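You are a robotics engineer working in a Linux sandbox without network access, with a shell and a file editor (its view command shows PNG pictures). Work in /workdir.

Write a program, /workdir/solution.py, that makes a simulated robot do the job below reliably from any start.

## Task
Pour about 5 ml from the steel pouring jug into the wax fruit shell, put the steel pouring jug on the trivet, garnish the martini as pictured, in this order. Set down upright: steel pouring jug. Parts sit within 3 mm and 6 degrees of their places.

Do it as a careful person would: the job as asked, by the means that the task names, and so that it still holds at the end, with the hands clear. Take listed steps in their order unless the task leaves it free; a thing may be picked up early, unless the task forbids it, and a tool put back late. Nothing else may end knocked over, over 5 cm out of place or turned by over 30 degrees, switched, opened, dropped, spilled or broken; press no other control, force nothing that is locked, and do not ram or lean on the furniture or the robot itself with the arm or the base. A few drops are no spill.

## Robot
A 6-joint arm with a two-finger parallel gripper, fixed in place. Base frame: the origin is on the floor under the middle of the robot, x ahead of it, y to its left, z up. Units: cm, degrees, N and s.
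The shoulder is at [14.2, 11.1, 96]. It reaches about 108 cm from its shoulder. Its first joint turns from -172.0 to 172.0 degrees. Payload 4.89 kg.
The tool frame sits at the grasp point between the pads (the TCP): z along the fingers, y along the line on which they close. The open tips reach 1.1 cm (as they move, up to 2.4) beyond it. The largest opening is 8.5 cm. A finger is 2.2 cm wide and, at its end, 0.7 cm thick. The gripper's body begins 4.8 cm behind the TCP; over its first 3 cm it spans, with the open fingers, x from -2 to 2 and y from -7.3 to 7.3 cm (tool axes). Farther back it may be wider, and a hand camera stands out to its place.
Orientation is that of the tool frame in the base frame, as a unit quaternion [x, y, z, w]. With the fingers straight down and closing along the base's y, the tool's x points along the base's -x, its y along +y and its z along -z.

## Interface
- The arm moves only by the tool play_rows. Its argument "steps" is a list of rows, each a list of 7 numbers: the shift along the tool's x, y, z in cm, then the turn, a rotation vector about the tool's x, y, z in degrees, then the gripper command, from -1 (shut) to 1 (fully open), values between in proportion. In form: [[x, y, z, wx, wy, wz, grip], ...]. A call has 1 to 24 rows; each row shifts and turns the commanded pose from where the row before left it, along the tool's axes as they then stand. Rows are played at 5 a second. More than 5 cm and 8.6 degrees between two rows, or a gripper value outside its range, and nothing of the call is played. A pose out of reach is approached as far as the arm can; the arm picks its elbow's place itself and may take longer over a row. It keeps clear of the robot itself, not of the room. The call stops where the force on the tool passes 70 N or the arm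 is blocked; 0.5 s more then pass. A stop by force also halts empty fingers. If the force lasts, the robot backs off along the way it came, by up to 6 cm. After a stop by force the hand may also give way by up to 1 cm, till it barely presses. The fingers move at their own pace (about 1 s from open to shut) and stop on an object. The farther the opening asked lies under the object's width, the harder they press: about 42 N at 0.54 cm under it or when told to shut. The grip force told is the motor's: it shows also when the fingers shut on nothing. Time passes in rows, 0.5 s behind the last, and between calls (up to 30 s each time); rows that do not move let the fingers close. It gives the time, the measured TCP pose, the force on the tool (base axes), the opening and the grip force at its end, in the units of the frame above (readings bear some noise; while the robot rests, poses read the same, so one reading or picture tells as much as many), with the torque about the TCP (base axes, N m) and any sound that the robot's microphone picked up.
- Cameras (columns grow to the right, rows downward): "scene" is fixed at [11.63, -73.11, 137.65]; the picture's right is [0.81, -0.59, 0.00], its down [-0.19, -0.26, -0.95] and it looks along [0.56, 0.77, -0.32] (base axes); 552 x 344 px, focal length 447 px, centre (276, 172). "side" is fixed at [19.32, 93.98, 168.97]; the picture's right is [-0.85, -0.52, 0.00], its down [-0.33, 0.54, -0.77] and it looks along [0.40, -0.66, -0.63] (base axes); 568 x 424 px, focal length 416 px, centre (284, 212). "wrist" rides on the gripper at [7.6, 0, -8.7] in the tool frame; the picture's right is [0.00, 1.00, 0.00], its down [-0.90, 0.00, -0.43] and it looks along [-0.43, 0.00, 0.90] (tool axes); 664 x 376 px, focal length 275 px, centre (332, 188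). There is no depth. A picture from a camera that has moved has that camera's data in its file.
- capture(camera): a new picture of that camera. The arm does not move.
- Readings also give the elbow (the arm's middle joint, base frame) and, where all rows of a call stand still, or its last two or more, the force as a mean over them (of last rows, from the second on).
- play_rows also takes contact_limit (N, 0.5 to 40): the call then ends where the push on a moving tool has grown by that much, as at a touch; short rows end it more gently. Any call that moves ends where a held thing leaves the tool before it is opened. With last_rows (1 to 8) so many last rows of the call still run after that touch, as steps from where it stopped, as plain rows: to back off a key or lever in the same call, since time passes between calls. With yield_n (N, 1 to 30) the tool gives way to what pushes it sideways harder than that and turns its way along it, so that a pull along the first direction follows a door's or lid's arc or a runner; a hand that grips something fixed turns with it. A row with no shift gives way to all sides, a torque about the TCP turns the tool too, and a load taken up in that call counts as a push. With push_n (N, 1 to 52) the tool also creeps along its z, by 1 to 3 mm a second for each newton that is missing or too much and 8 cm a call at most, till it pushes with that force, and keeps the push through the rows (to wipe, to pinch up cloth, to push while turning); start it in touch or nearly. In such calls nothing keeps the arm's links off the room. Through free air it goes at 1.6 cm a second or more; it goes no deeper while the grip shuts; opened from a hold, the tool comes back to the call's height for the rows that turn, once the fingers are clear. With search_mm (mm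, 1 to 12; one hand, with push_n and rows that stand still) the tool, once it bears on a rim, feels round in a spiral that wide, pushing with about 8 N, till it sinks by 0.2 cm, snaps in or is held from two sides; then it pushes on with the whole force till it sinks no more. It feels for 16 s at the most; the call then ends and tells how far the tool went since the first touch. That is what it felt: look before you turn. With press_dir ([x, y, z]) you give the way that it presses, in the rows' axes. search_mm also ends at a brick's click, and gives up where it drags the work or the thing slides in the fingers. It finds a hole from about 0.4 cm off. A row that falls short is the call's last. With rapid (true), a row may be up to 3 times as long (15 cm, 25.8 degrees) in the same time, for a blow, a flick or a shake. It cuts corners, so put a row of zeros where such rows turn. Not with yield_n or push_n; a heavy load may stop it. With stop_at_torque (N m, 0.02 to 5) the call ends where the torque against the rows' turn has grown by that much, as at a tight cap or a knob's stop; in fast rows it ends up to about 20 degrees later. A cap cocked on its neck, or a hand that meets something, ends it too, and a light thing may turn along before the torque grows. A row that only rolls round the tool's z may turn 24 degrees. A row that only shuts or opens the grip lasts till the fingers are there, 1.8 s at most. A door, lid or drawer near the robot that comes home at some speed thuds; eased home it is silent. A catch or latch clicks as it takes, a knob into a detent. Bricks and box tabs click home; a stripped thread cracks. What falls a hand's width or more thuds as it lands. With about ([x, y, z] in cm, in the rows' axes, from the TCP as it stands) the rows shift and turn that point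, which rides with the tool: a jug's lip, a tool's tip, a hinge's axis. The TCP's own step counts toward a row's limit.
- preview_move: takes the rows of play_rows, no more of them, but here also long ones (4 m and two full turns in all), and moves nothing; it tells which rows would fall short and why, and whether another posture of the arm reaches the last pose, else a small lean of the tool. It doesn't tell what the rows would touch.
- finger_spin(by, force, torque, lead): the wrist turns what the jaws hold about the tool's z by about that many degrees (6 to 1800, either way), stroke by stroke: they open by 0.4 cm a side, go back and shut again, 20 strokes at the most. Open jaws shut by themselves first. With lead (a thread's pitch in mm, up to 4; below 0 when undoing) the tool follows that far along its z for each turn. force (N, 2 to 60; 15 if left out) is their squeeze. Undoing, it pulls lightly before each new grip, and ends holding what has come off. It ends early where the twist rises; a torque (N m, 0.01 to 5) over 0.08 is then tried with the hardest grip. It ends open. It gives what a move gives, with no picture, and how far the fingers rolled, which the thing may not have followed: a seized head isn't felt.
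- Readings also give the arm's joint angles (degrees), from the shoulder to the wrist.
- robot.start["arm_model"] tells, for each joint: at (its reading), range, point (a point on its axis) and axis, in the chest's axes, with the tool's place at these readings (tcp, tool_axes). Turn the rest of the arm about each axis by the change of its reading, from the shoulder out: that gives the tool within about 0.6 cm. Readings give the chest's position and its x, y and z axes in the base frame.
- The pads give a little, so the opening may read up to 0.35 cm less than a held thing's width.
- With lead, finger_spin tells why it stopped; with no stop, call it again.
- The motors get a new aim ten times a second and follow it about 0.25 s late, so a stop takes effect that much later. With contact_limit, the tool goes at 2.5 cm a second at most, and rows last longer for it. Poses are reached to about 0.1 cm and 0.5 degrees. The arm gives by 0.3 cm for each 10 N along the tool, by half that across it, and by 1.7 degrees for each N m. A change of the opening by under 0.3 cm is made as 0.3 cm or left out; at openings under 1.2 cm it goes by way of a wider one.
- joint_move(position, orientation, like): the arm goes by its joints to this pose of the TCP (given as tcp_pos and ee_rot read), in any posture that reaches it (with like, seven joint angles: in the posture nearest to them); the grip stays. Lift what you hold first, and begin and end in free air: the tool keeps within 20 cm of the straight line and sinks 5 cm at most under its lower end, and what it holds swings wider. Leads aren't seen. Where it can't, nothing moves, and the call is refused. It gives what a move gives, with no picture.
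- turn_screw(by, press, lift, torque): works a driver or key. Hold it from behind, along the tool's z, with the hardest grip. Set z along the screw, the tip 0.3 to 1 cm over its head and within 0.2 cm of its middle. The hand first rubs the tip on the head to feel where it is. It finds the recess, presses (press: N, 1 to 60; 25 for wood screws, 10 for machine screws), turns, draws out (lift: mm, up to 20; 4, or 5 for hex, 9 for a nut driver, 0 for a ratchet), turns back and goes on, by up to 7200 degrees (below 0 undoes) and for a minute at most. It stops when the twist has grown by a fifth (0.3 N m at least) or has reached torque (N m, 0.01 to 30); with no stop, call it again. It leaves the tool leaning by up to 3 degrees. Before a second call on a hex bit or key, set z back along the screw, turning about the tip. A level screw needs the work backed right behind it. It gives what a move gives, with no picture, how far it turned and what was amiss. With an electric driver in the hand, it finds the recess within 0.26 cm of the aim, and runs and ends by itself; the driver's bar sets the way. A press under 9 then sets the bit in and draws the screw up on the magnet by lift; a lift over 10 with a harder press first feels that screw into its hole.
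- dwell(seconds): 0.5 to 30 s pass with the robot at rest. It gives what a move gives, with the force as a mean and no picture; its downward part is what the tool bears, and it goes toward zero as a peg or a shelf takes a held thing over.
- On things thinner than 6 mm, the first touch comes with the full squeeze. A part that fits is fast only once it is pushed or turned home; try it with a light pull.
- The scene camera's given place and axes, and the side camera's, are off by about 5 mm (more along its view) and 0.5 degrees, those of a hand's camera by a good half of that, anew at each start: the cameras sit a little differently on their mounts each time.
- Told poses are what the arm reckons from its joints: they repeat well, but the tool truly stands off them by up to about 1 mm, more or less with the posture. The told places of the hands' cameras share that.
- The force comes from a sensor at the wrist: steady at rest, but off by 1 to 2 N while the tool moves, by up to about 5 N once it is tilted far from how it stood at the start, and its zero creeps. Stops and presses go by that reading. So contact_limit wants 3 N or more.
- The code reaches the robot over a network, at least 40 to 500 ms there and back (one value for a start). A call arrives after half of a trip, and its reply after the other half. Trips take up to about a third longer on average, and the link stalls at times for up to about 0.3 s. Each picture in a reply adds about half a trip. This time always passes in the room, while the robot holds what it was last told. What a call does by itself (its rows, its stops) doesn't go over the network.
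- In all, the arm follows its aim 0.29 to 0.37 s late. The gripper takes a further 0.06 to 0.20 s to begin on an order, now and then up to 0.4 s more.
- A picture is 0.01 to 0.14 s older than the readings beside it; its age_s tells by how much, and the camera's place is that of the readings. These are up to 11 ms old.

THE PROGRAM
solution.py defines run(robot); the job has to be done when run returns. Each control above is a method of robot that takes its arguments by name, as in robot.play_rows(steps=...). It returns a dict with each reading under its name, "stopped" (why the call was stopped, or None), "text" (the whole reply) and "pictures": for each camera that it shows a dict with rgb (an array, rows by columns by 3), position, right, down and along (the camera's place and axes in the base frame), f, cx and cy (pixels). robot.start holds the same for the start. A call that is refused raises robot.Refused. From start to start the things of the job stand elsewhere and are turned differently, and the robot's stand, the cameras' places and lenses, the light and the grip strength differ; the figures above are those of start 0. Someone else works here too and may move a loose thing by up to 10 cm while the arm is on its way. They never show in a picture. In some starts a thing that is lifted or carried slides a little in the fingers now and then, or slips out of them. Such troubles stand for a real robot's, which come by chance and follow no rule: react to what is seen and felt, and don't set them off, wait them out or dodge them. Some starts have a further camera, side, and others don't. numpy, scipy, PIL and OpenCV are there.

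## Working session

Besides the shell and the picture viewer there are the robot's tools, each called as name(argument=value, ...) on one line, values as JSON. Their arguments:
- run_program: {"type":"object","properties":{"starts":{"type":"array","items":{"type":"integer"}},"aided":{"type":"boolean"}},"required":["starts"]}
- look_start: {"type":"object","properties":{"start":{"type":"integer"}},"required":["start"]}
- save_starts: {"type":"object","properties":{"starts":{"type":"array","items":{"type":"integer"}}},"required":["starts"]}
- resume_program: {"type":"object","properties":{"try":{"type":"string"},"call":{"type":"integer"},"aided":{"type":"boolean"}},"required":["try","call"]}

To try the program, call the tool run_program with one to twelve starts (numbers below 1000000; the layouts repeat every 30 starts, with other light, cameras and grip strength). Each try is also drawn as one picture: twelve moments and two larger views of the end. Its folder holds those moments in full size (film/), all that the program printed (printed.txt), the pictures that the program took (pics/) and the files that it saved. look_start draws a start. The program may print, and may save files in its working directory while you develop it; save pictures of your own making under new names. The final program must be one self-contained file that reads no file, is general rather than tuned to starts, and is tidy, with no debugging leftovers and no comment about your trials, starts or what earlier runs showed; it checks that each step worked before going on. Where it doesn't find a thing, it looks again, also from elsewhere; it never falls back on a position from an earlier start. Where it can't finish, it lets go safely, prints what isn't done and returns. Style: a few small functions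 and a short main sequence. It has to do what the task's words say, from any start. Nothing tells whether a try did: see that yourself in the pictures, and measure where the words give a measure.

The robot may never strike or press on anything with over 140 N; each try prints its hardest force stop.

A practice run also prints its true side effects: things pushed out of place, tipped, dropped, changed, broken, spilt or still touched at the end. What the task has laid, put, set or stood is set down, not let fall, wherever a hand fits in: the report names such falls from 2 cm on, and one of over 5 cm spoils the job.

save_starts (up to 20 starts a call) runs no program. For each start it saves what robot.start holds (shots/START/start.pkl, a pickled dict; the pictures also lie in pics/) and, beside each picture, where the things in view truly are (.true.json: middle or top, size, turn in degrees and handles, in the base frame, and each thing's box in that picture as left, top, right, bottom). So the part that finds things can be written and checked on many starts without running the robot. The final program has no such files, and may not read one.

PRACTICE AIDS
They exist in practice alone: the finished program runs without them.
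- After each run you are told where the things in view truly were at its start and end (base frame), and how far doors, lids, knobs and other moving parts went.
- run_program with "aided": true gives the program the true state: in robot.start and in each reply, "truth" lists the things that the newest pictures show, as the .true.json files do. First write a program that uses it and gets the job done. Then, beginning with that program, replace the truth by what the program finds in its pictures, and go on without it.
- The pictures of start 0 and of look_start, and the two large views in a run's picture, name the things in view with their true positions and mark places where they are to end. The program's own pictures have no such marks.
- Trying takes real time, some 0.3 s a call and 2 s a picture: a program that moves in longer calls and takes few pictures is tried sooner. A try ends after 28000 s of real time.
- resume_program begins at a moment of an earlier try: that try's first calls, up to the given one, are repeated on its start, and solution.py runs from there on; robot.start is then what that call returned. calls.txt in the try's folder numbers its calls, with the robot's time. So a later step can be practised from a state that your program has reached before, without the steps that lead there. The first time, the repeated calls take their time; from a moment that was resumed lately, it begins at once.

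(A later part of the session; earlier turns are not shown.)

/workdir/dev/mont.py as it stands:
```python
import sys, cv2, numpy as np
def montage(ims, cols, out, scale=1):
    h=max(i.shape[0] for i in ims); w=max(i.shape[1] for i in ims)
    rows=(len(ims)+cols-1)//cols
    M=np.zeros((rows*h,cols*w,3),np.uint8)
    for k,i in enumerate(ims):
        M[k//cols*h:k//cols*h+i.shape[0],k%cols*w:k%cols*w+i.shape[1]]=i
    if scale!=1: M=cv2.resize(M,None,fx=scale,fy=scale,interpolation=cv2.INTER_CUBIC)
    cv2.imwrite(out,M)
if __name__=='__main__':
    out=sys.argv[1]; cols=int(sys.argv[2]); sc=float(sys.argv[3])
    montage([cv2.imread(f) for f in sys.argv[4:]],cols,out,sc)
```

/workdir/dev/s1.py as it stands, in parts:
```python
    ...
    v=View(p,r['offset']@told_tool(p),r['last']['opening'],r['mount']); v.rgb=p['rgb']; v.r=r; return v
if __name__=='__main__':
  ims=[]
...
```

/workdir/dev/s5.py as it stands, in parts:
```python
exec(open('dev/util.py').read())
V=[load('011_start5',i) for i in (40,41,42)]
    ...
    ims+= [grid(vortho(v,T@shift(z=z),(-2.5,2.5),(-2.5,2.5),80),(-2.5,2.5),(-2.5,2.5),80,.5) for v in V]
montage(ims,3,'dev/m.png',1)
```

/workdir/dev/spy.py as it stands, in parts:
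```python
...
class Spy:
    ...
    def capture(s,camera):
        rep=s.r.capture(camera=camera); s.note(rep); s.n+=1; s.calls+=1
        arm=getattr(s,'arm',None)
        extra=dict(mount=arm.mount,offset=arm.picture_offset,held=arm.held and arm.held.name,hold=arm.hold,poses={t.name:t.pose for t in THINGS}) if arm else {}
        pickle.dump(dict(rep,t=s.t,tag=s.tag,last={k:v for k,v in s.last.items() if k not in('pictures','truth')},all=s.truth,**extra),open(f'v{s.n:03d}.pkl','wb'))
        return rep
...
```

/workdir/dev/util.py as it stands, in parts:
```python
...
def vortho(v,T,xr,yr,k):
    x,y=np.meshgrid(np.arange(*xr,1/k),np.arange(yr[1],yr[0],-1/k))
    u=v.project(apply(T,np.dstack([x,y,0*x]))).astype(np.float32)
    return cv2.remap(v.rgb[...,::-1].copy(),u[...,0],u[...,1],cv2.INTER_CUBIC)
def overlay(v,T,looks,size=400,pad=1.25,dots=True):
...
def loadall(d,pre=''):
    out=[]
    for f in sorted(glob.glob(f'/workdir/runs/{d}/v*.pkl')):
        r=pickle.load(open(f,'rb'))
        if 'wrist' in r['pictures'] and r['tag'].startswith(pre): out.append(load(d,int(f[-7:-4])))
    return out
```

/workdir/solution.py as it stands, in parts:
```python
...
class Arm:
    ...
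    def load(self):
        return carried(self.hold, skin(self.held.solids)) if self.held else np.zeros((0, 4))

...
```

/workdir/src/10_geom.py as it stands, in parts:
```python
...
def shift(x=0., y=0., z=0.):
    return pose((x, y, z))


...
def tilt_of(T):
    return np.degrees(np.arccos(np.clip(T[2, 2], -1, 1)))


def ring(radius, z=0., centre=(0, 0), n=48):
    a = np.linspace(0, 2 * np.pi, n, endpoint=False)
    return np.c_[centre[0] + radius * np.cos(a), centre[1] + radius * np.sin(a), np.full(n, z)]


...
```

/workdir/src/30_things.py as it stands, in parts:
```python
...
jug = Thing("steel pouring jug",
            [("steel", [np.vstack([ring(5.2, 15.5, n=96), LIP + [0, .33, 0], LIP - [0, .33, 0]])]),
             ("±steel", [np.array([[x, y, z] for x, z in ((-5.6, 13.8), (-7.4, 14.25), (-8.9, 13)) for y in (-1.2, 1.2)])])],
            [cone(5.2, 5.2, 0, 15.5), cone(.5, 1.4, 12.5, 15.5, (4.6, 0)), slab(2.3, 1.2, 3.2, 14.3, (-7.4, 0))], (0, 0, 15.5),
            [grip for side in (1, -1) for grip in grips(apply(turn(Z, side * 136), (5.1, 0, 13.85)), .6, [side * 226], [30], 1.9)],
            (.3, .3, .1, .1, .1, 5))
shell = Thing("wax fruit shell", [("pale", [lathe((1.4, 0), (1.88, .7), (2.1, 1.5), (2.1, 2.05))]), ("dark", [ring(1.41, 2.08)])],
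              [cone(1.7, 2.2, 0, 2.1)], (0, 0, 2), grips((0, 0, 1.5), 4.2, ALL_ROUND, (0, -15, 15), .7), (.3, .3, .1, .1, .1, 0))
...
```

run_program(starts=[28,14,0,5,19], aided=true)

```text
start 28: the program crashed; ended at 0 s after 0 calls; force stops 0; side effects: none; picture: runs/013_start28/film.png
truly, at the start (base frame, cm): steel pouring jug middle [62.8, -11.7, 97.8], turned 12.0 degrees; wax fruit shell middle [61.7, 2.6, 91.1], turned -73.0 degrees; trivet top [81.5, -34.5, 91.8], turned -90.0 degrees; serving board middle [58.0, 22.5, 90.9], turned -89.0 degrees; martini candle middle [63.6, 52.2, 99.9], turned 132.0 degrees; shot glass candle middle [63.2, 40.5, 95.6], turned -138.0 degrees; wax cream swirl middle [48.5, 38.3, 92.4], turned -167.0 degrees; name sign middle [51.6, 42.4, 92.4], turned -86.0 degrees; wax jasmine blossom middle [47.1, 61.8, 91.0], turned -144.0 degrees; wax lime slice middle [52.0, 58.0, 92.4], turned -86.0 degrees; striped wax straw middle [68.7, 41.6, 94.2], turned -86.0 degrees
truly, at the end (base frame, cm): steel pouring jug middle [62.8, -11.7, 97.8], turned 12.0 degrees; wax fruit shell middle [61.7, 2.6, 91.1], turned -73.0 degrees; trivet top [81.5, -34.5, 91.8], turned -90.0 degrees; serving board middle [58.0, 22.5, 90.9], turned -89.0 degrees; martini candle middle [63.6, 52.2, 99.9], turned 132.0 degrees; shot glass candle middle [63.2, 40.5, 95.6], turned -138.0 degrees; wax cream swirl middle [48.5, 38.3, 92.4], turned -167.0 degrees; name sign middle [51.6, 42.4, 92.4], turned -86.0 degrees; wax jasmine blossom middle [47.1, 61.8, 91.0], turned -144.0 degrees; wax lime slice middle [52.0, 58.0, 92.4], turned -86.0 degrees; striped wax straw middle [68.7, 41.6, 94.2], turned -86.0 degrees
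Traceback (most recent call last):
  File "solution.py", line 633, in run
    spy=Spy(robot); arm=Arm(spy); spy.arm=arm
  File "solution.py", line 584, in __init__
    s.r=robot; s.start=robot.start; s.Refused=robot.Refused; s.truth={}; s.last=robot.start; s.note(robot.start); s.n=0; s.tag=''; s.calls=0; s.t0=time.time()
                                                                                             ~~~~~~^^^^^^^^^^^^^
  File "solution.py", line 586, in note
    s.t=rep.get('time_s',getattr(s,'t',0)+.4)
                         ~~~~~~~~~~~~~~~~^~~
TypeError: unsupported operand type(s) for +: 'function' and 'float'

start 14: the program crashed; ended at 0 s after 0 calls; force stops 0; side effects: none; picture: runs/013_start14/film.png
truly, at the start (base frame, cm): steel pouring jug middle [62.1, -17.2, 97.8], turned 61.0 degrees; wax fruit shell middle [61.9, -2.6, 91.1], turned -104.0 degrees; trivet top [81.5, -34.5, 91.8], turned -90.0 degrees; serving board middle [60.2, 19.1, 90.9], turned -66.0 degrees; martini candle middle [71.7, 60.1, 99.9], turned -1.0 degrees; shot glass candle middle [64.6, 41.1, 95.6], turned -14.0 degrees; wax cream swirl middle [59.5, 47.8, 92.4], turned -90.0 degrees; name sign middle [52.8, 42.4, 92.4], turned -90.0 degrees; wax jasmine blossom middle [62.3, 62.9, 91.0], turned 18.0 degrees; wax lime slice middle [54.2, 57.9, 92.4], turned -90.0 degrees; striped wax straw middle [69.8, 40.6, 94.2], turned -90.0 degrees
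truly, at the end (base frame, cm): steel pouring jug middle [62.1, -17.2, 97.8], turned 61.0 degrees; wax fruit shell middle [61.9, -2.6, 91.1], turned -104.0 degrees; trivet top [81.5, -34.5, 91.8], turned -90.0 degrees; serving board middle [60.2, 19.1, 90.9], turned -66.0 degrees; martini candle middle [71.7, 60.1, 99.9], turned -1.0 degrees; shot glass candle middle [64.6, 41.1, 95.6], turned -14.0 degrees; wax cream swirl middle [59.5, 47.8, 92.4], turned -90.0 degrees; name sign middle [52.8, 42.4, 92.4], turned -90.0 degrees; wax jasmine blossom middle [62.3, 62.9, 91.0], turned 18.0 degrees; wax lime slice middle [54.2, 57.9, 92.4], turned -90.0 degrees; striped wax straw middle [69.8, 40.6, 94.2], turned -90.0 degrees
Traceback (most recent call last):
  File "solution.py", line 633, in run
    spy=Spy(robot); arm=Arm(spy); spy.arm=arm
  File "solution.py", line 584, in __init__
    s.r=robot; s.start=robot.start; s.Refused=robot.Refused; s.truth={}; s.last=robot.start; s.note(robot.start); s.n=0; s.tag=''; s.calls=0; s.t0=time.time()
                                                                                             ~~~~~~^^^^^^^^^^^^^
  File "solution.py", line 586, in note
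    s.t=rep.get('time_s',getattr(s,'t',0)+.4)
                         ~~~~~~~~~~~~~~~~^~~
TypeError: unsupported operand type(s) for +: 'function' and 'float'

start 0: the program crashed; ended at 0 s after 0 calls; force stops 0; side effects: none; picture: runs/013_start0/film.png
truly, at the start (base frame, cm): steel pouring jug middle [66.4, -9.8, 97.8], turned -167.0 degrees; wax fruit shell middle [63.3, 5.3, 91.1], turned -75.0 degrees; trivet top [86.5, -29.5, 91.8], turned -90.0 degrees; serving board middle [63.7, 20.5, 90.9], turned -157.0 degrees; martini candle middle [70.6, 62.6, 99.9], turned 78.0 degrees; shot glass candle middle [68.3, 43.2, 95.6], turned -48.0 degrees; wax cream swirl middle [60.7, 47.3, 92.4], turned -26.0 degrees; name sign middle [57.0, 47.1, 92.4], turned -93.0 degrees; wax jasmine blossom middle [51.4, 60.9, 91.0], turned -121.0 degrees; wax lime slice middle [59.2, 62.5, 92.4], turned -93.0 degrees; striped wax straw middle [73.9, 44.3, 94.2], turned -93.0 degrees
truly, at the end (base frame, cm): steel pouring jug middle [66.4, -9.8, 97.8], turned -167.0 degrees; wax fruit shell middle [63.3, 5.3, 91.1], turned -75.0 degrees; trivet top [86.5, -29.5, 91.8], turned -90.0 degrees; serving board middle [63.7, 20.5, 90.9], turned -157.0 degrees; martini candle middle [70.6, 62.6, 99.9], turned 78.0 degrees; shot glass candle middle [68.3, 43.2, 95.6], turned -48.0 degrees; wax cream swirl middle [60.7, 47.3, 92.4], turned -26.0 degrees; name sign middle [57.0, 47.1, 92.4], turned -93.0 degrees; wax jasmine blossom middle [51.4, 60.9, 91.0], turned -121.0 degrees; wax lime slice middle [59.2, 62.5, 92.4], turned -93.0 degrees; striped wax straw middle [73.9, 44.3, 94.2], turned -93.0 degrees
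Traceback (most recent call last):
  File "solution.py", line 633, in run
    spy=Spy(robot); arm=Arm(spy); spy.arm=arm
  File "solution.py", line 584, in __init__
    s.r=robot; s.start=robot.start; s.Refused=robot.Refused; s.truth={}; s.last=robot.start; s.note(robot.start); s.n=0; s.tag=''; s.calls=0; s.t0=time.time()
                                                                                             ~~~~~~^^^^^^^^^^^^^
  File "solution.py", line 586, in note
    s.t=rep.get('time_s',getattr(s,'t',0)+.4)
                         ~~~~~~~~~~~~~~~~^~~
TypeError: unsupported operand type(s) for +: 'function' and 'float'

start 5: the program crashed; ended at 0 s after 0 calls; force stops 0; side effects: none; picture: runs/013_start5/film.png
truly, at the start (base frame, cm): steel pouring jug middle [51.6, 1.4, 97.8], turned -45.0 degrees; wax fruit shell middle [49.6, 14.8, 91.1], turned -90.0 degrees; trivet top [71.5, -19.5, 91.8], turned -90.0 degrees; serving board middle [52.9, 35.0, 90.9], turned -103.0 degrees; martini candle middle [62.2, 75.2, 99.9], turned -81.0 degrees; shot glass candle middle [47.9, 52.5, 95.6], turned 171.0 degrees; wax cream swirl middle [48.5, 65.9, 92.4], turned 101.0 degrees; name sign middle [42.5, 57.5, 92.4], turned -90.0 degrees; wax jasmine blossom middle [38.7, 68.9, 92.0], turned 41.0 degrees; wax lime slice middle [44.0, 73.0, 92.4], turned -90.0 degrees; striped wax straw middle [59.5, 55.5, 94.2], turned -90.0 degrees
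truly, at the end (base frame, cm): steel pouring jug middle [51.6, 1.4, 97.8], turned -45.0 degrees; wax fruit shell middle [49.6, 14.8, 91.1], turned -90.0 degrees; trivet top [71.5, -19.5, 91.8], turned -90.0 degrees; serving board middle [52.9, 35.0, 90.9], turned -103.0 degrees; martini candle middle [62.2, 75.2, 99.9], turned -81.0 degrees; shot glass candle middle [47.9, 52.5, 95.6], turned 171.0 degrees; wax cream swirl middle [48.5, 65.9, 92.4], turned 101.0 degrees; name sign middle [42.5, 57.5, 92.4], turned -90.0 degrees; wax jasmine blossom middle [38.7, 68.9, 92.0], turned 41.0 degrees; wax lime slice middle [44.0, 73.0, 92.4], turned -90.0 degrees; striped wax straw middle [59.5, 55.5, 94.2], turned -90.0 degrees
Traceback (most recent call last):
  File "solution.py", line 633, in run
    spy=Spy(robot); arm=Arm(spy); spy.arm=arm
  File "solution.py", line 584, in __init__
    s.r=robot; s.start=robot.start; s.Refused=robot.Refused; s.truth={}; s.last=robot.start; s.note(robot.start); s.n=0; s.tag=''; s.calls=0; s.t0=time.time()
                                                                                             ~~~~~~^^^^^^^^^^^^^
  File "solution.py", line 586, in note
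    s.t=rep.get('time_s',getattr(s,'t',0)+.4)
                         ~~~~~~~~~~~~~~~~^~~
TypeError: unsupported operand type(s) for +: 'function' and 'float'

start 19: the program crashed; ended at 0 s after 0 calls; force stops 0; side effects: none; picture: runs/013_start19/film.png
truly, at the start (base frame, cm): steel pouring jug middle [58.2, -7.5, 97.8], turned -166.0 degrees; wax fruit shell middle [55.1, 7.9, 91.1], turned -71.0 degrees; trivet top [76.5, -29.5, 91.8], turned -90.0 degrees; serving board middle [52.5, 25.3, 90.9], turned 173.0 degrees; martini candle middle [61.0, 55.3, 99.9], turned -81.0 degrees; shot glass candle middle [54.2, 44.3, 95.6], turned 45.0 degrees; wax cream swirl middle [50.6, 59.9, 92.4], turned 176.0 degrees; name sign middle [45.3, 48.4, 92.4], turned -93.0 degrees; wax jasmine blossom middle [45.7, 57.4, 92.3], turned -93.0 degrees; wax lime slice middle [47.6, 63.8, 92.4], turned -93.0 degrees; striped wax straw middle [62.2, 45.6, 94.2], turned -93.0 degrees
truly, at the end (base frame, cm): steel pouring jug middle [58.2, -7.5, 97.8], turned -166.0 degrees; wax fruit shell middle [55.1, 7.9, 91.1], turned -71.0 degrees; trivet top [76.5, -29.5, 91.8], turned -90.0 degrees; serving board middle [52.5, 25.3, 90.9], turned 173.0 degrees; martini candle middle [61.0, 55.3, 99.9], turned -81.0 degrees; shot glass candle middle [54.2, 44.3, 95.6], turned 45.0 degrees; wax cream swirl middle [50.6, 59.9, 92.4], turned 176.0 degrees; name sign middle [45.3, 48.4, 92.4], turned -93.0 degrees; wax jasmine blossom middle [45.7, 57.4, 92.3], turned -93.0 degrees; wax lime slice middle [47.6, 63.8, 92.4], turned -93.0 degrees; striped wax straw middle [62.2, 45.6, 94.2], turned -93.0 degrees
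Traceback (most recent call last):
  File "solution.py", line 633, in run
    spy=Spy(robot); arm=Arm(spy); spy.arm=arm
  File "solution.py", line 584, in __init__
    s.r=robot; s.start=robot.start; s.Refused=robot.Refused; s.truth={}; s.last=robot.start; s.note(robot.start); s.n=0; s.tag=''; s.calls=0; s.t0=time.time()
                                                                                             ~~~~~~^^^^^^^^^^^^^
  File "solution.py", line 586, in note
    s.t=rep.get('time_s',getattr(s,'t',0)+.4)
                         ~~~~~~~~~~~~~~~~^~~
TypeError: unsupported operand type(s) for +: 'function' and 'float'
```

```bash
cd /workdir && sed -i 's/s.r=robot; s.start=robot.start;/s.t=0; s.r=robot; s.start=robot.start;/' dev/spy.py && cat > dev/mock.py <<'E'
import pickle,json,glob,sys,os,numpy as np
from scipy.spatial.transform import Rotation as Rot
def truth_of(k):
    T={}
    for f in sorted(glob.glob(f'/workdir/shots/{k}/pics/*.true.json'))+sorted(glob.glob(f'/workdir/shots/{k}/*.true.json')):
        j=json.load(open(f))
        for t in (j if isinstance(j,list) else j.get('things',j.get('truth'))): T[t['name']]=t
    return list(T.values())
class Mock:
    class Refused(Exception): pass
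    def __init__(s,k,G):
        s.G=G; s.start=pickle.load(open(f'/workdir/shots/{k}/start.pkl','rb')); s.start['truth']=truth_of(k); s.t=0; s.o=8.5; s.pics=0
        s.T=G['pose'](s.start['tcp_pos'],Rot.from_quat(s.start['ee_rot']).as_matrix())
    def rep(s,stopped=None): return dict(time_s=s.t,tcp_pos=s.T[:3,3].copy(),ee_rot=Rot.from_matrix(s.T[:3,:3]).as_quat(),opening=s.o,gripper_force=30,force=[0,0,0],stopped=stopped,text='')
    def play_rows(s,steps,**k):
        assert 1<=len(steps)<=24
        for r in steps:
            assert np.linalg.norm(r[:3])<=5 and np.linalg.norm(r[3:6])<=8.6 and -1<=r[6]<=1,r
            s.T=s.T@s.G['nudge'](np.array(r[:6])); s.o=(r[6]+1)*4.25; s.t+=.2
            if s.G['joints'](s.T) is None: print('UNREACHABLE',s.T[:3,3])
        s.t+=.8; return s.rep()
    def dwell(s,seconds): s.t+=seconds; return s.rep()
    def capture(s,camera):
        C=s.T@s.G['MOUNT']; s.pics+=1
        p=dict(s.start['pictures']['wrist'],position=C[:3,3],right=C[:3,0],down=C[:3,1],along=C[:3,2])
        return dict(pictures={camera:p},stopped=None)
if __name__=='__main__':
    import runpy,time
    os.makedirs('/tmp/mock',exist_ok=True); os.chdir('/tmp/mock'); time.sleep=lambda s:None
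    for k in sys.argv[1:]:
        G=runpy.run_path('/workdir/solution.py'); m=Mock(int(k),G); G['run'](m); print('start',k,'t',round(m.t),'pics',m.pics)
E
cat src/[1-8]*.py dev/spy.py dev/e6.py > solution.py; ls shots/5 shots/5/pics; python dev/mock.py 28 14 0 5 19 2>&1 | tail -30
```

```text
shots/5:
pics
start.pkl

shots/5/pics:
000_scene.json
000_scene.png
000_scene.true.json
000_side.json
000_side.png
000_side.true.json
000_wrist.json
000_wrist.png
000_wrist.true.json
105 1 2.0
shell 0.014076973099519711 [-0.    0.01 -0.  ]
after 0.00 87.0999999999999 after 0.00 87.0999999999999 down -0.5
start 28 t 135 pics 64
90 1 3.5
shell 0.02791222408413887 [-0.03 -0.04  0.  ]
after 0.00 87.0999999999999 after 0.00 87.0999999999999 down -0.5
start 14 t 129 pics 64
90 1 4.5
shell 0.14410952425966359 [-0.12 -0.04 -0.  ]
after 0.00 87.0999999999999 after 0.00 87.0999999999999 down -0.5
start 0 t 129 pics 64
105 1 4.5
shell 0.01699338890152213 [ 0.02 -0.01  0.  ]
after 0.00 87.0999999999999 after 0.00 87.0999999999999 down -0.5
start 5 t 140 pics 64
90 1 9
shell 0.03644851284722487 [-0.05 -0.05  0.  ]
after 0.00 87.0999999999999 after 0.00 87.0999999999999 down -0.5
start 19 t 126 pics 64
```

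run_program(starts=[28,14,0,5,19], aided=true)

```text
start 28: the program ran to its end; ended at 139 s after 129 calls; force stops 0; side effects: none; picture: runs/014_start28/film.png
truly, at the start (base frame, cm): steel pouring jug middle [62.8, -11.7, 97.8], turned 12.0 degrees; wax fruit shell middle [61.7, 2.6, 91.1], turned -73.0 degrees; trivet top [81.5, -34.5, 91.8], turned -90.0 degrees; serving board middle [58.0, 22.5, 90.9], turned -89.0 degrees; martini candle middle [63.6, 52.2, 99.9], turned 132.0 degrees; shot glass candle middle [63.2, 40.5, 95.6], turned -138.0 degrees; wax cream swirl middle [48.5, 38.3, 92.4], turned -167.0 degrees; name sign middle [51.6, 42.4, 92.4], turned -86.0 degrees; wax jasmine blossom middle [47.1, 61.8, 91.0], turned -144.0 degrees; wax lime slice middle [52.0, 58.0, 92.4], turned -86.0 degrees; striped wax straw middle [68.7, 41.6, 94.2], turned -86.0 degrees
truly, at the end (base frame, cm): steel pouring jug middle [83.0, -33.0, 99.6], turned -134.0 degrees; wax fruit shell middle [60.7, 5.6, 91.1], turned -81.0 degrees; trivet top [81.5, -34.5, 91.8], turned -90.0 degrees; serving board middle [58.0, 22.5, 90.9], turned -89.0 degrees; martini candle middle [63.6, 52.2, 99.9], turned 132.0 degrees; shot glass candle middle [63.2, 40.5, 95.6], turned -138.0 degrees; wax cream swirl middle [48.5, 38.3, 92.4], turned -167.0 degrees; name sign middle [51.6, 42.4, 92.4], turned -86.0 degrees; wax jasmine blossom middle [47.1, 61.8, 91.0], turned -144.0 degrees; wax lime slice middle [52.0, 58.0, 92.4], turned -86.0 degrees; striped wax straw middle [68.7, 41.6, 94.2], turned -86.0 degrees; waxy teaspoon middle [82.1, -2.5, 90.7], turned -1.0 degrees; martini leaflet middle [88.5, 30.0, 103.3], turned -90.0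 degrees; garnish board middle [59.6, 49.5, 90.7], turned -86.0 degrees
truly, parts that move: hot plate dial turns from 0 (shut) to 240 (open) degrees: 0 at the start, 0 to 0 on the way, 0 at the end; garland stem turns from 0 (shut) to 70 (open) degrees: -0.1 at the start, -0.1 to -0.1 on the way, -0.1 at the end
105 1 2.0
shell 0.6391752577319587 [ 0.04 -0.01  0.  ]
after 3.84 84.39999999999992 after 3.74 84.39999999999992 down 0.12

start 14: the program ran to its end; ended at 134 s after 122 calls; force stops 0; side effects: none; picture: runs/014_start14/film.png
truly, at the start (base frame, cm): steel pouring jug middle [62.1, -17.2, 97.8], turned 61.0 degrees; wax fruit shell middle [61.9, -2.6, 91.1], turned -104.0 degrees; trivet top [81.5, -34.5, 91.8], turned -90.0 degrees; serving board middle [60.2, 19.1, 90.9], turned -66.0 degrees; martini candle middle [71.7, 60.1, 99.9], turned -1.0 degrees; shot glass candle middle [64.6, 41.1, 95.6], turned -14.0 degrees; wax cream swirl middle [59.5, 47.8, 92.4], turned -90.0 degrees; name sign middle [52.8, 42.4, 92.4], turned -90.0 degrees; wax jasmine blossom middle [62.3, 62.9, 91.0], turned 18.0 degrees; wax lime slice middle [54.2, 57.9, 92.4], turned -90.0 degrees; striped wax straw middle [69.8, 40.6, 94.2], turned -90.0 degrees
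truly, at the end (base frame, cm): steel pouring jug middle [79.4, -35.0, 99.6], turned 15.0 degrees; wax fruit shell middle [61.5, 0.3, 91.1], turned -95.0 degrees; trivet top [81.5, -34.5, 91.8], turned -90.0 degrees; serving board middle [60.2, 19.1, 90.9], turned -66.0 degrees; martini candle middle [71.7, 60.1, 99.9], turned -1.0 degrees; shot glass candle middle [64.6, 41.1, 95.6], turned -14.0 degrees; wax cream swirl middle [59.5, 47.8, 92.4], turned -90.0 degrees; name sign middle [52.8, 42.4, 92.4], turned -90.0 degrees; wax jasmine blossom middle [62.3, 62.9, 91.0], turned 18.0 degrees; wax lime slice middle [54.2, 57.9, 92.4], turned -90.0 degrees; striped wax straw middle [69.8, 40.6, 94.2], turned -90.0 degrees; waxy teaspoon middle [82.1, -2.5, 90.7], turned -1.0 degrees; trivet middle [81.5, -34.5, 90.9], turned -90.0 degrees
truly, parts that move: hot plate dial turns from 0 (shut) to 240 (open) degrees: 0 at the start, 0 to 0 on the way, 0 at the end
90 1 3.5
shell 0.7142857142857143 [-0.07  0.07  0.  ]
after 4.69 83.49999999999993 after 5.23 83.49999999999993 down 0.17

start 0: the program ran to its end; ended at 126 s after 125 calls; force stops 0; side effects: none; picture: runs/014_start0/film.png
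truly, at the start (base frame, cm): steel pouring jug middle [66.4, -9.8, 97.8], turned -167.0 degrees; wax fruit shell middle [63.3, 5.3, 91.1], turned -75.0 degrees; trivet top [86.5, -29.5, 91.8], turned -90.0 degrees; serving board middle [63.7, 20.5, 90.9], turned -157.0 degrees; martini candle middle [70.6, 62.6, 99.9], turned 78.0 degrees; shot glass candle middle [68.3, 43.2, 95.6], turned -48.0 degrees; wax cream swirl middle [60.7, 47.3, 92.4], turned -26.0 degrees; name sign middle [57.0, 47.1, 92.4], turned -93.0 degrees; wax jasmine blossom middle [51.4, 60.9, 91.0], turned -121.0 degrees; wax lime slice middle [59.2, 62.5, 92.4], turned -93.0 degrees; striped wax straw middle [73.9, 44.3, 94.2], turned -93.0 degrees
truly, at the end (base frame, cm): steel pouring jug middle [84.5, -30.1, 99.6], turned 14.0 degrees; wax fruit shell middle [62.9, 8.4, 91.1], turned -64.0 degrees; trivet top [86.5, -29.5, 91.8], turned -90.0 degrees; serving board middle [63.7, 20.5, 90.9], turned -157.0 degrees; martini candle middle [70.6, 62.6, 99.9], turned 78.0 degrees; shot glass candle middle [68.3, 43.2, 95.6], turned -48.0 degrees; wax cream swirl middle [60.7, 47.3, 92.4], turned -26.0 degrees; name sign middle [57.0, 47.1, 92.4], turned -93.0 degrees; wax jasmine blossom middle [51.4, 60.9, 91.0], turned -121.0 degrees; wax lime slice middle [59.2, 62.5, 92.4], turned -93.0 degrees; striped wax straw middle [73.9, 44.3, 94.2], turned -93.0 degrees; waxy teaspoon middle [87.1, 2.5, 90.7], turned -1.0 degrees; trivet middle [86.5, -29.5, 90.9], turned -90.0 degrees
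truly, parts that move: hot plate dial turns from 0 (shut) to 240 (open) degrees: 0 at the start, 0 to 0 on the way, 0 at the end
90 1 4.5
shell 0.6 [-0.14  0.07 -0.  ]
after 5.01 82.59999999999994 after 5.12 82.59999999999994 down 0.12

start 5: the program ran to its end; ended at 146 s after 122 calls; force stops 0; side effects: none; picture: runs/014_start5/film.png
truly, at the start (base frame, cm): steel pouring jug middle [51.6, 1.4, 97.8], turned -45.0 degrees; wax fruit shell middle [49.6, 14.8, 91.1], turned -90.0 degrees; trivet top [71.5, -19.5, 91.8], turned -90.0 degrees; serving board middle [52.9, 35.0, 90.9], turned -103.0 degrees; martini candle middle [62.2, 75.2, 99.9], turned -81.0 degrees; shot glass candle middle [47.9, 52.5, 95.6], turned 171.0 degrees; wax cream swirl middle [48.5, 65.9, 92.4], turned 101.0 degrees; name sign middle [42.5, 57.5, 92.4], turned -90.0 degrees; wax jasmine blossom middle [38.7, 68.9, 92.0], turned 41.0 degrees; wax lime slice middle [44.0, 73.0, 92.4], turned -90.0 degrees; striped wax straw middle [59.5, 55.5, 94.2], turned -90.0 degrees
truly, at the end (base frame, cm): steel pouring jug middle [70.8, -21.5, 99.6], turned 75.0 degrees; wax fruit shell middle [48.2, 17.9, 91.1], turned -75.0 degrees; trivet top [71.5, -19.5, 91.8], turned -90.0 degrees; serving board middle [52.9, 35.0, 90.9], turned -103.0 degrees; martini candle middle [62.2, 75.2, 99.9], turned -81.0 degrees; shot glass candle middle [47.9, 52.5, 95.6], turned 171.0 degrees; wax cream swirl middle [48.5, 65.9, 92.4], turned 101.0 degrees; name sign middle [42.5, 57.5, 92.4], turned -90.0 degrees; wax jasmine blossom middle [38.7, 68.9, 92.0], turned 41.0 degrees; wax lime slice middle [44.0, 73.0, 92.4], turned -90.0 degrees; waxy teaspoon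 middle [72.1, 12.5, 90.7], turned -1.0 degrees; trivet middle [71.5, -19.5, 90.9], turned -90.0 degrees; martini leaflet middle [77.6, 40.7, 103.3], turned -94.0 degrees
truly, parts that move: hot plate dial turns from 0 (shut) to 240 (open) degrees: 0 at the start, 0 to 0 on the way, 0 at the end
105 1 4.5
shell 0.623862801765909 [ 0.05  0.1  -0.  ]
after 6.03 82.89999999999993 after 6.03 82.89999999999993 down 0.15

start 19: the program ran to its end; ended at 137 s after 154 calls; force stops 0; side effects: spilled 6 ml or g; something was spilt; picture: runs/014_start19/film.png
truly, at the start (base frame, cm): steel pouring jug middle [58.2, -7.5, 97.8], turned -166.0 degrees; wax fruit shell middle [55.1, 7.9, 91.1], turned -71.0 degrees; trivet top [76.5, -29.5, 91.8], turned -90.0 degrees; serving board middle [52.5, 25.3, 90.9], turned 173.0 degrees; martini candle middle [61.0, 55.3, 99.9], turned -81.0 degrees; shot glass candle middle [54.2, 44.3, 95.6], turned 45.0 degrees; wax cream swirl middle [50.6, 59.9, 92.4], turned 176.0 degrees; name sign middle [45.3, 48.4, 92.4], turned -93.0 degrees; wax jasmine blossom middle [45.7, 57.4, 92.3], turned -93.0 degrees; wax lime slice middle [47.6, 63.8, 92.4], turned -93.0 degrees; striped wax straw middle [62.2, 45.6, 94.2], turned -93.0 degrees
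truly, at the end (base frame, cm): steel pouring jug middle [75.0, -31.0, 99.6], turned 44.0 degrees; wax fruit shell middle [54.5, 10.8, 91.1], turned -61.0 degrees; trivet top [76.5, -29.5, 91.8], turned -90.0 degrees; serving board middle [52.5, 25.3, 90.9], turned 173.0 degrees; martini candle middle [61.0, 55.3, 99.9], turned -81.0 degrees; shot glass candle middle [54.2, 44.3, 95.6], turned 45.0 degrees; wax cream swirl middle [50.6, 59.9, 92.4], turned 176.0 degrees; name sign middle [45.3, 48.4, 92.4], turned -93.0 degrees; wax jasmine blossom middle [45.7, 57.4, 92.3], turned -93.0 degrees; wax lime slice middle [47.6, 63.8, 92.4], turned -93.0 degrees; striped wax straw middle [62.2, 45.6, 94.2], turned -93.0 degrees; waxy teaspoon middle [77.1, 2.5, 90.7], turned -1.0 degrees; trivet middle [76.5, -29.5, 90.9], turned -90.0 degrees
truly, parts that move: hot plate dial turns from 0 (shut) to 240 (open) degrees: 0 at the start, 0 to 0 on the way, 0 at the end
90 1 9
shell 0.5825242718446602 [-0.1  0.1 -0. ]
after 6.03 83.69999999999995 after 6.03 83.69999999999995 down 0.09
```

```bash
cd /workdir && cat > dev/s6.py <<'E'
exec(open('dev/util.py').read())
ims=[]
for s in (28,14,0,5,19):
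    d=f'014_start{s}'; V=loadall(d); L=[l.split() for l in open(f'runs/{d}/pour.txt')]
    T=[float(l.split()[1]) for l in open(f'runs/{d}/calls.txt') if 'capture' in l]; T=T[-V[-1].i:]
    P=[v for v in V if v.tag=='pour'][1:]
    k=next(i for i,l in enumerate(L) if float(l[-1])>0)
    print(s,' '.join(f"{T[v.i-1]-T[P[k].i-1]:.1f}s/{l[4]}:{l[-1]}" for v,l in list(zip(P,L))[k-3:k+16]))
    print('   shell moves',[(v.i,v.tag) for a,v in zip(V,V[1:]) if v.truth[shell.name]['centre']!=a.truth[shell.name]['centre']],'truth tilt',P[k].truth[jug.name]['tilt'])
    S=[v for v in V if v.tag=='stop']
    for v in [P[k-1],P[k],P[min(k+1,len(P)-1)],P[min(k+3,len(P)-1)],S[0],S[1],S[2]]:
        im=overlay(v,v.r['poses'][shell.name],shell.looks,280,1.15,False); im=(255*(im/255)**.7).astype(np.uint8); cv2.putText(im,f'{s} {v.i}',(5,18),0,.6,(0,0,255),2); ims.append(im)
montage(ims,7,'dev/m.png',1)
E
python dev/s6.py
```

```text
28 -3.4s/83.45:0.00 -2.4s/83.45:0.00 -1.3s/84.09:0.00 0.0s/84.39:0.07 0.4s/84.39:1.48 0.9s/84.39:1.96 1.4s/84.39:2.85
   shell moves [(51, 'gauge')] truth tilt 82
14 -3.5s/82.43:0.00 -2.3s/82.77:0.00 -1.1s/83.31:0.00 0.0s/83.35:1.18 0.4s/83.35:2.48 0.8s/83.35:2.85 1.3s/83.35:3.54
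   shell moves [(48, 'gauge')] truth tilt 83
0 -3.0s/81.62:0.00 -2.0s/81.88:0.00 -1.0s/82.61:0.00 0.0s/82.84:0.13 0.4s/82.84:0.92 0.7s/82.84:1.64 1.1s/82.84:2.13 1.5s/82.84:2.48 1.8s/82.84:2.95 2.2s/82.84:3.44 2.6s/82.84:3.74 2.9s/82.84:4.05 3.3s/82.84:4.37 3.7s/82.84:4.37 4.0s/82.84:4.69
   shell moves [(53, 'gauge')] truth tilt 83
5 -3.6s/82.17:0.00 -2.4s/82.17:0.00 -1.2s/82.62:0.00 0.0s/82.86:2.85 0.5s/82.86:3.64 1.0s/82.86:4.47 1.5s/82.86:4.90
   shell moves [(46, 'gauge')] truth tilt 83
19 -3.2s/82.03:0.00 -2.1s/82.03:0.00 -1.1s/82.71:0.00 0.0s/82.68:0.20 0.3s/82.68:0.51 0.7s/82.68:0.73 1.1s/82.68:0.98 1.5s/82.68:1.26 1.9s/82.68:1.40 2.3s/82.68:1.64 2.7s/82.68:2.05 3.0s/82.68:2.05 3.5s/82.68:2.22 3.8s/82.68:2.48 4.2s/82.68:2.48 5.3s/83.41:2.95 5.7s/83.41:3.24 6.0s/83.41:3.84 6.4s/83.41:4.37
   shell moves [(78, 'gauge')] truth tilt 83
```

View /workdir/dev/m.png

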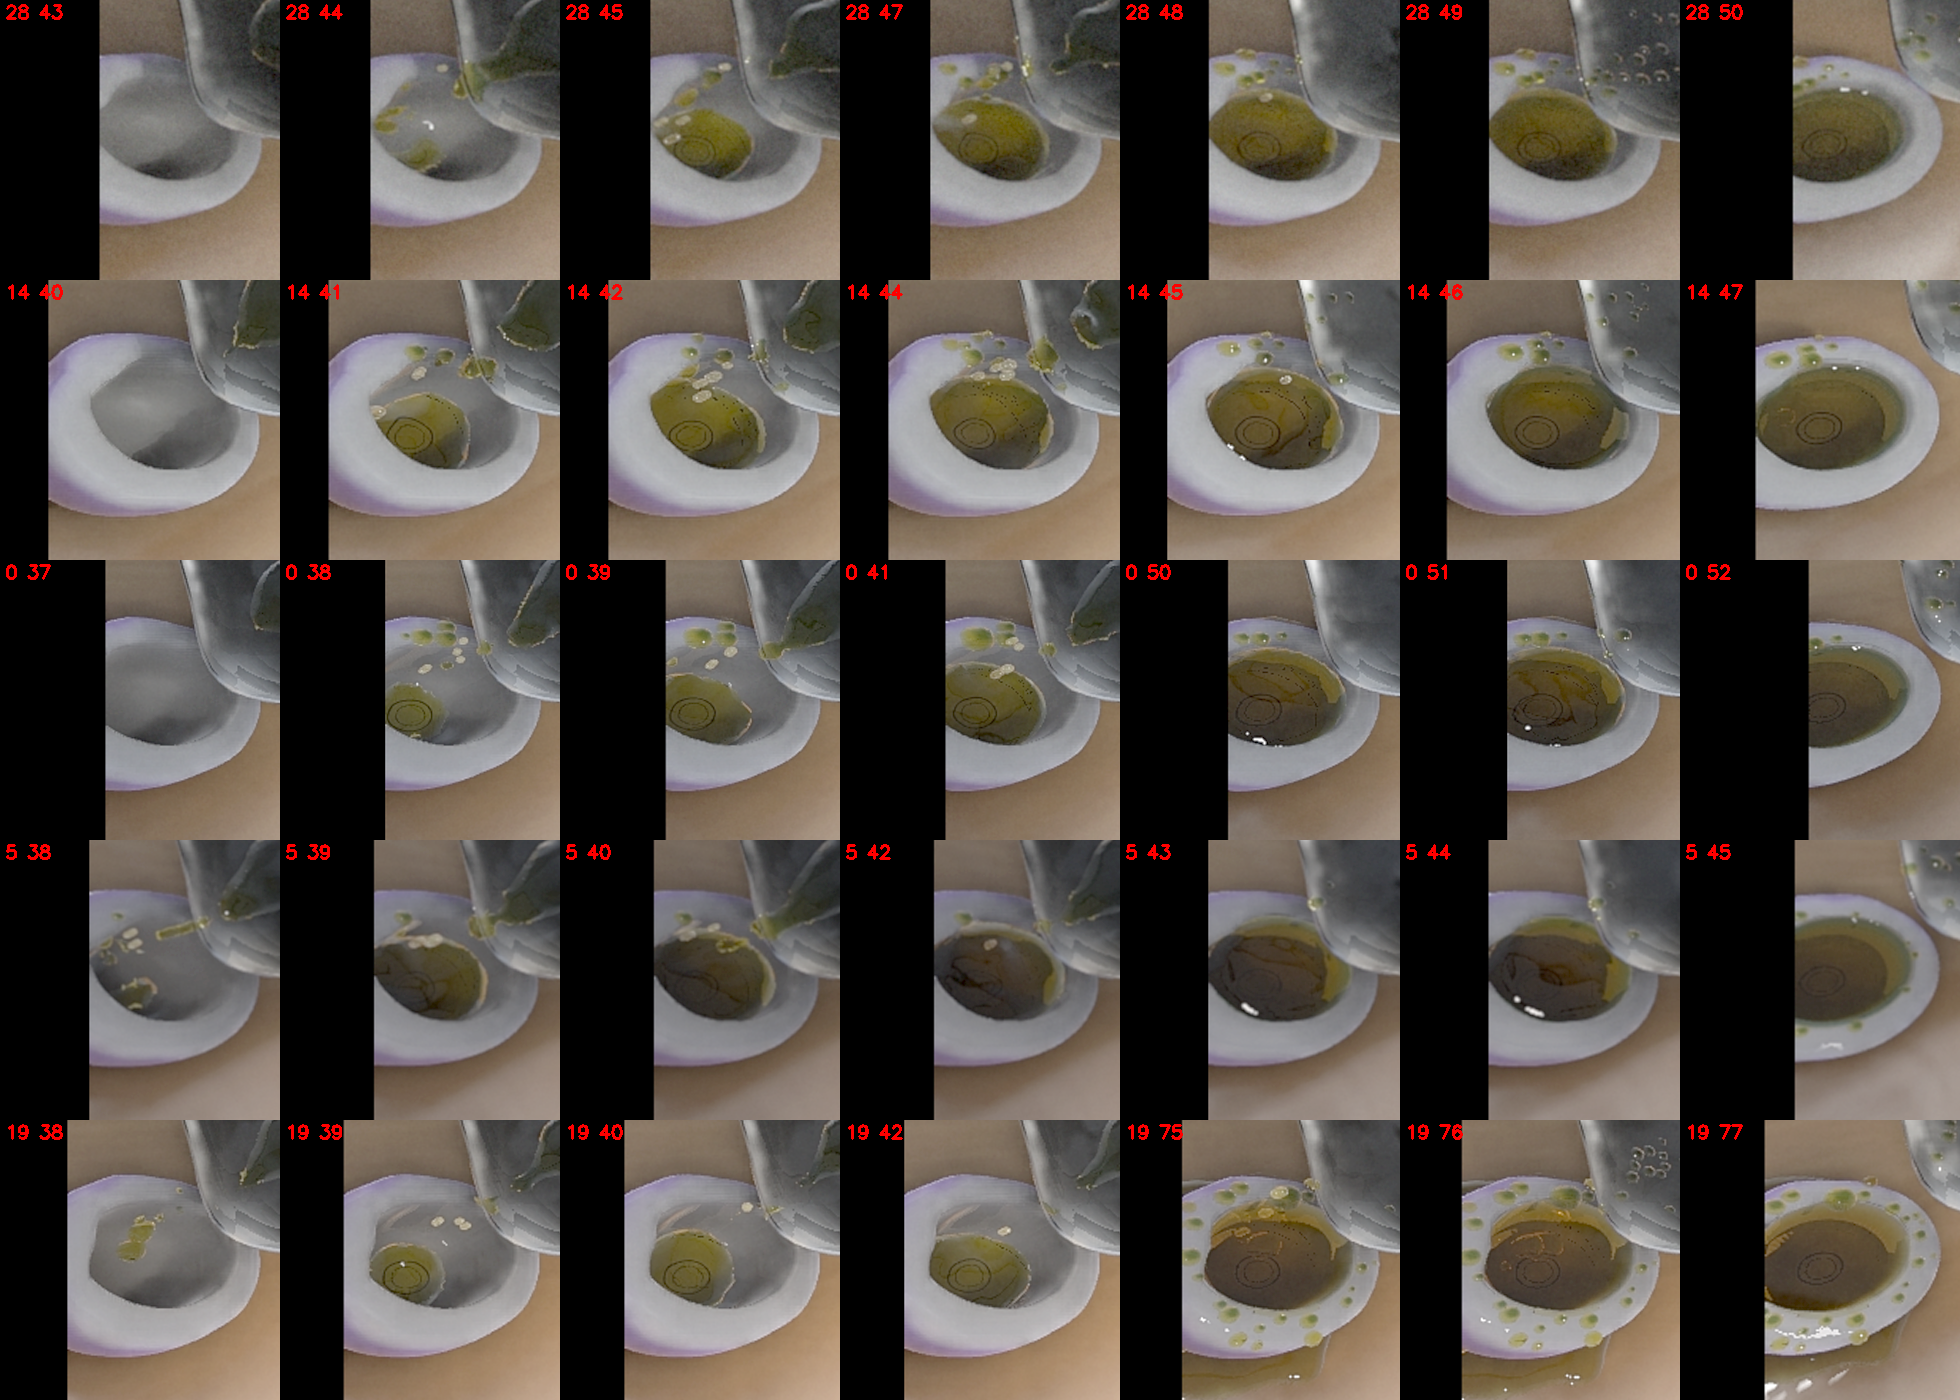

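```bash
cd /workdir && cat > dev/s7.py <<'E'
exec(open('dev/util.py').read())
ims=[]
for s in (14,19,0):
    for v in loadall(f'014_start{s}','gauge'):
        J=v.tool@v.r['hold']; im=vortho(v,J@shift(z=.2),(-6.5,8.5),(-6.5,6.5),28); im=(255*(im/255)**.8).astype(np.uint8)
        for p in ring(5.): cv2.circle(im,(int((p[0]+6.5)*28),int((6.5-p[1])*28)),1,(0,255,0),-1)
        cv2.putText(im,f'{s} {v.i} {tilt_of(J):.2f}',(5,18),0,.6,(0,0,255),2); ims.append(im)
montage(ims,4,'dev/m.png',1)
E
python dev/s7.py
```

```text
(no output)
```

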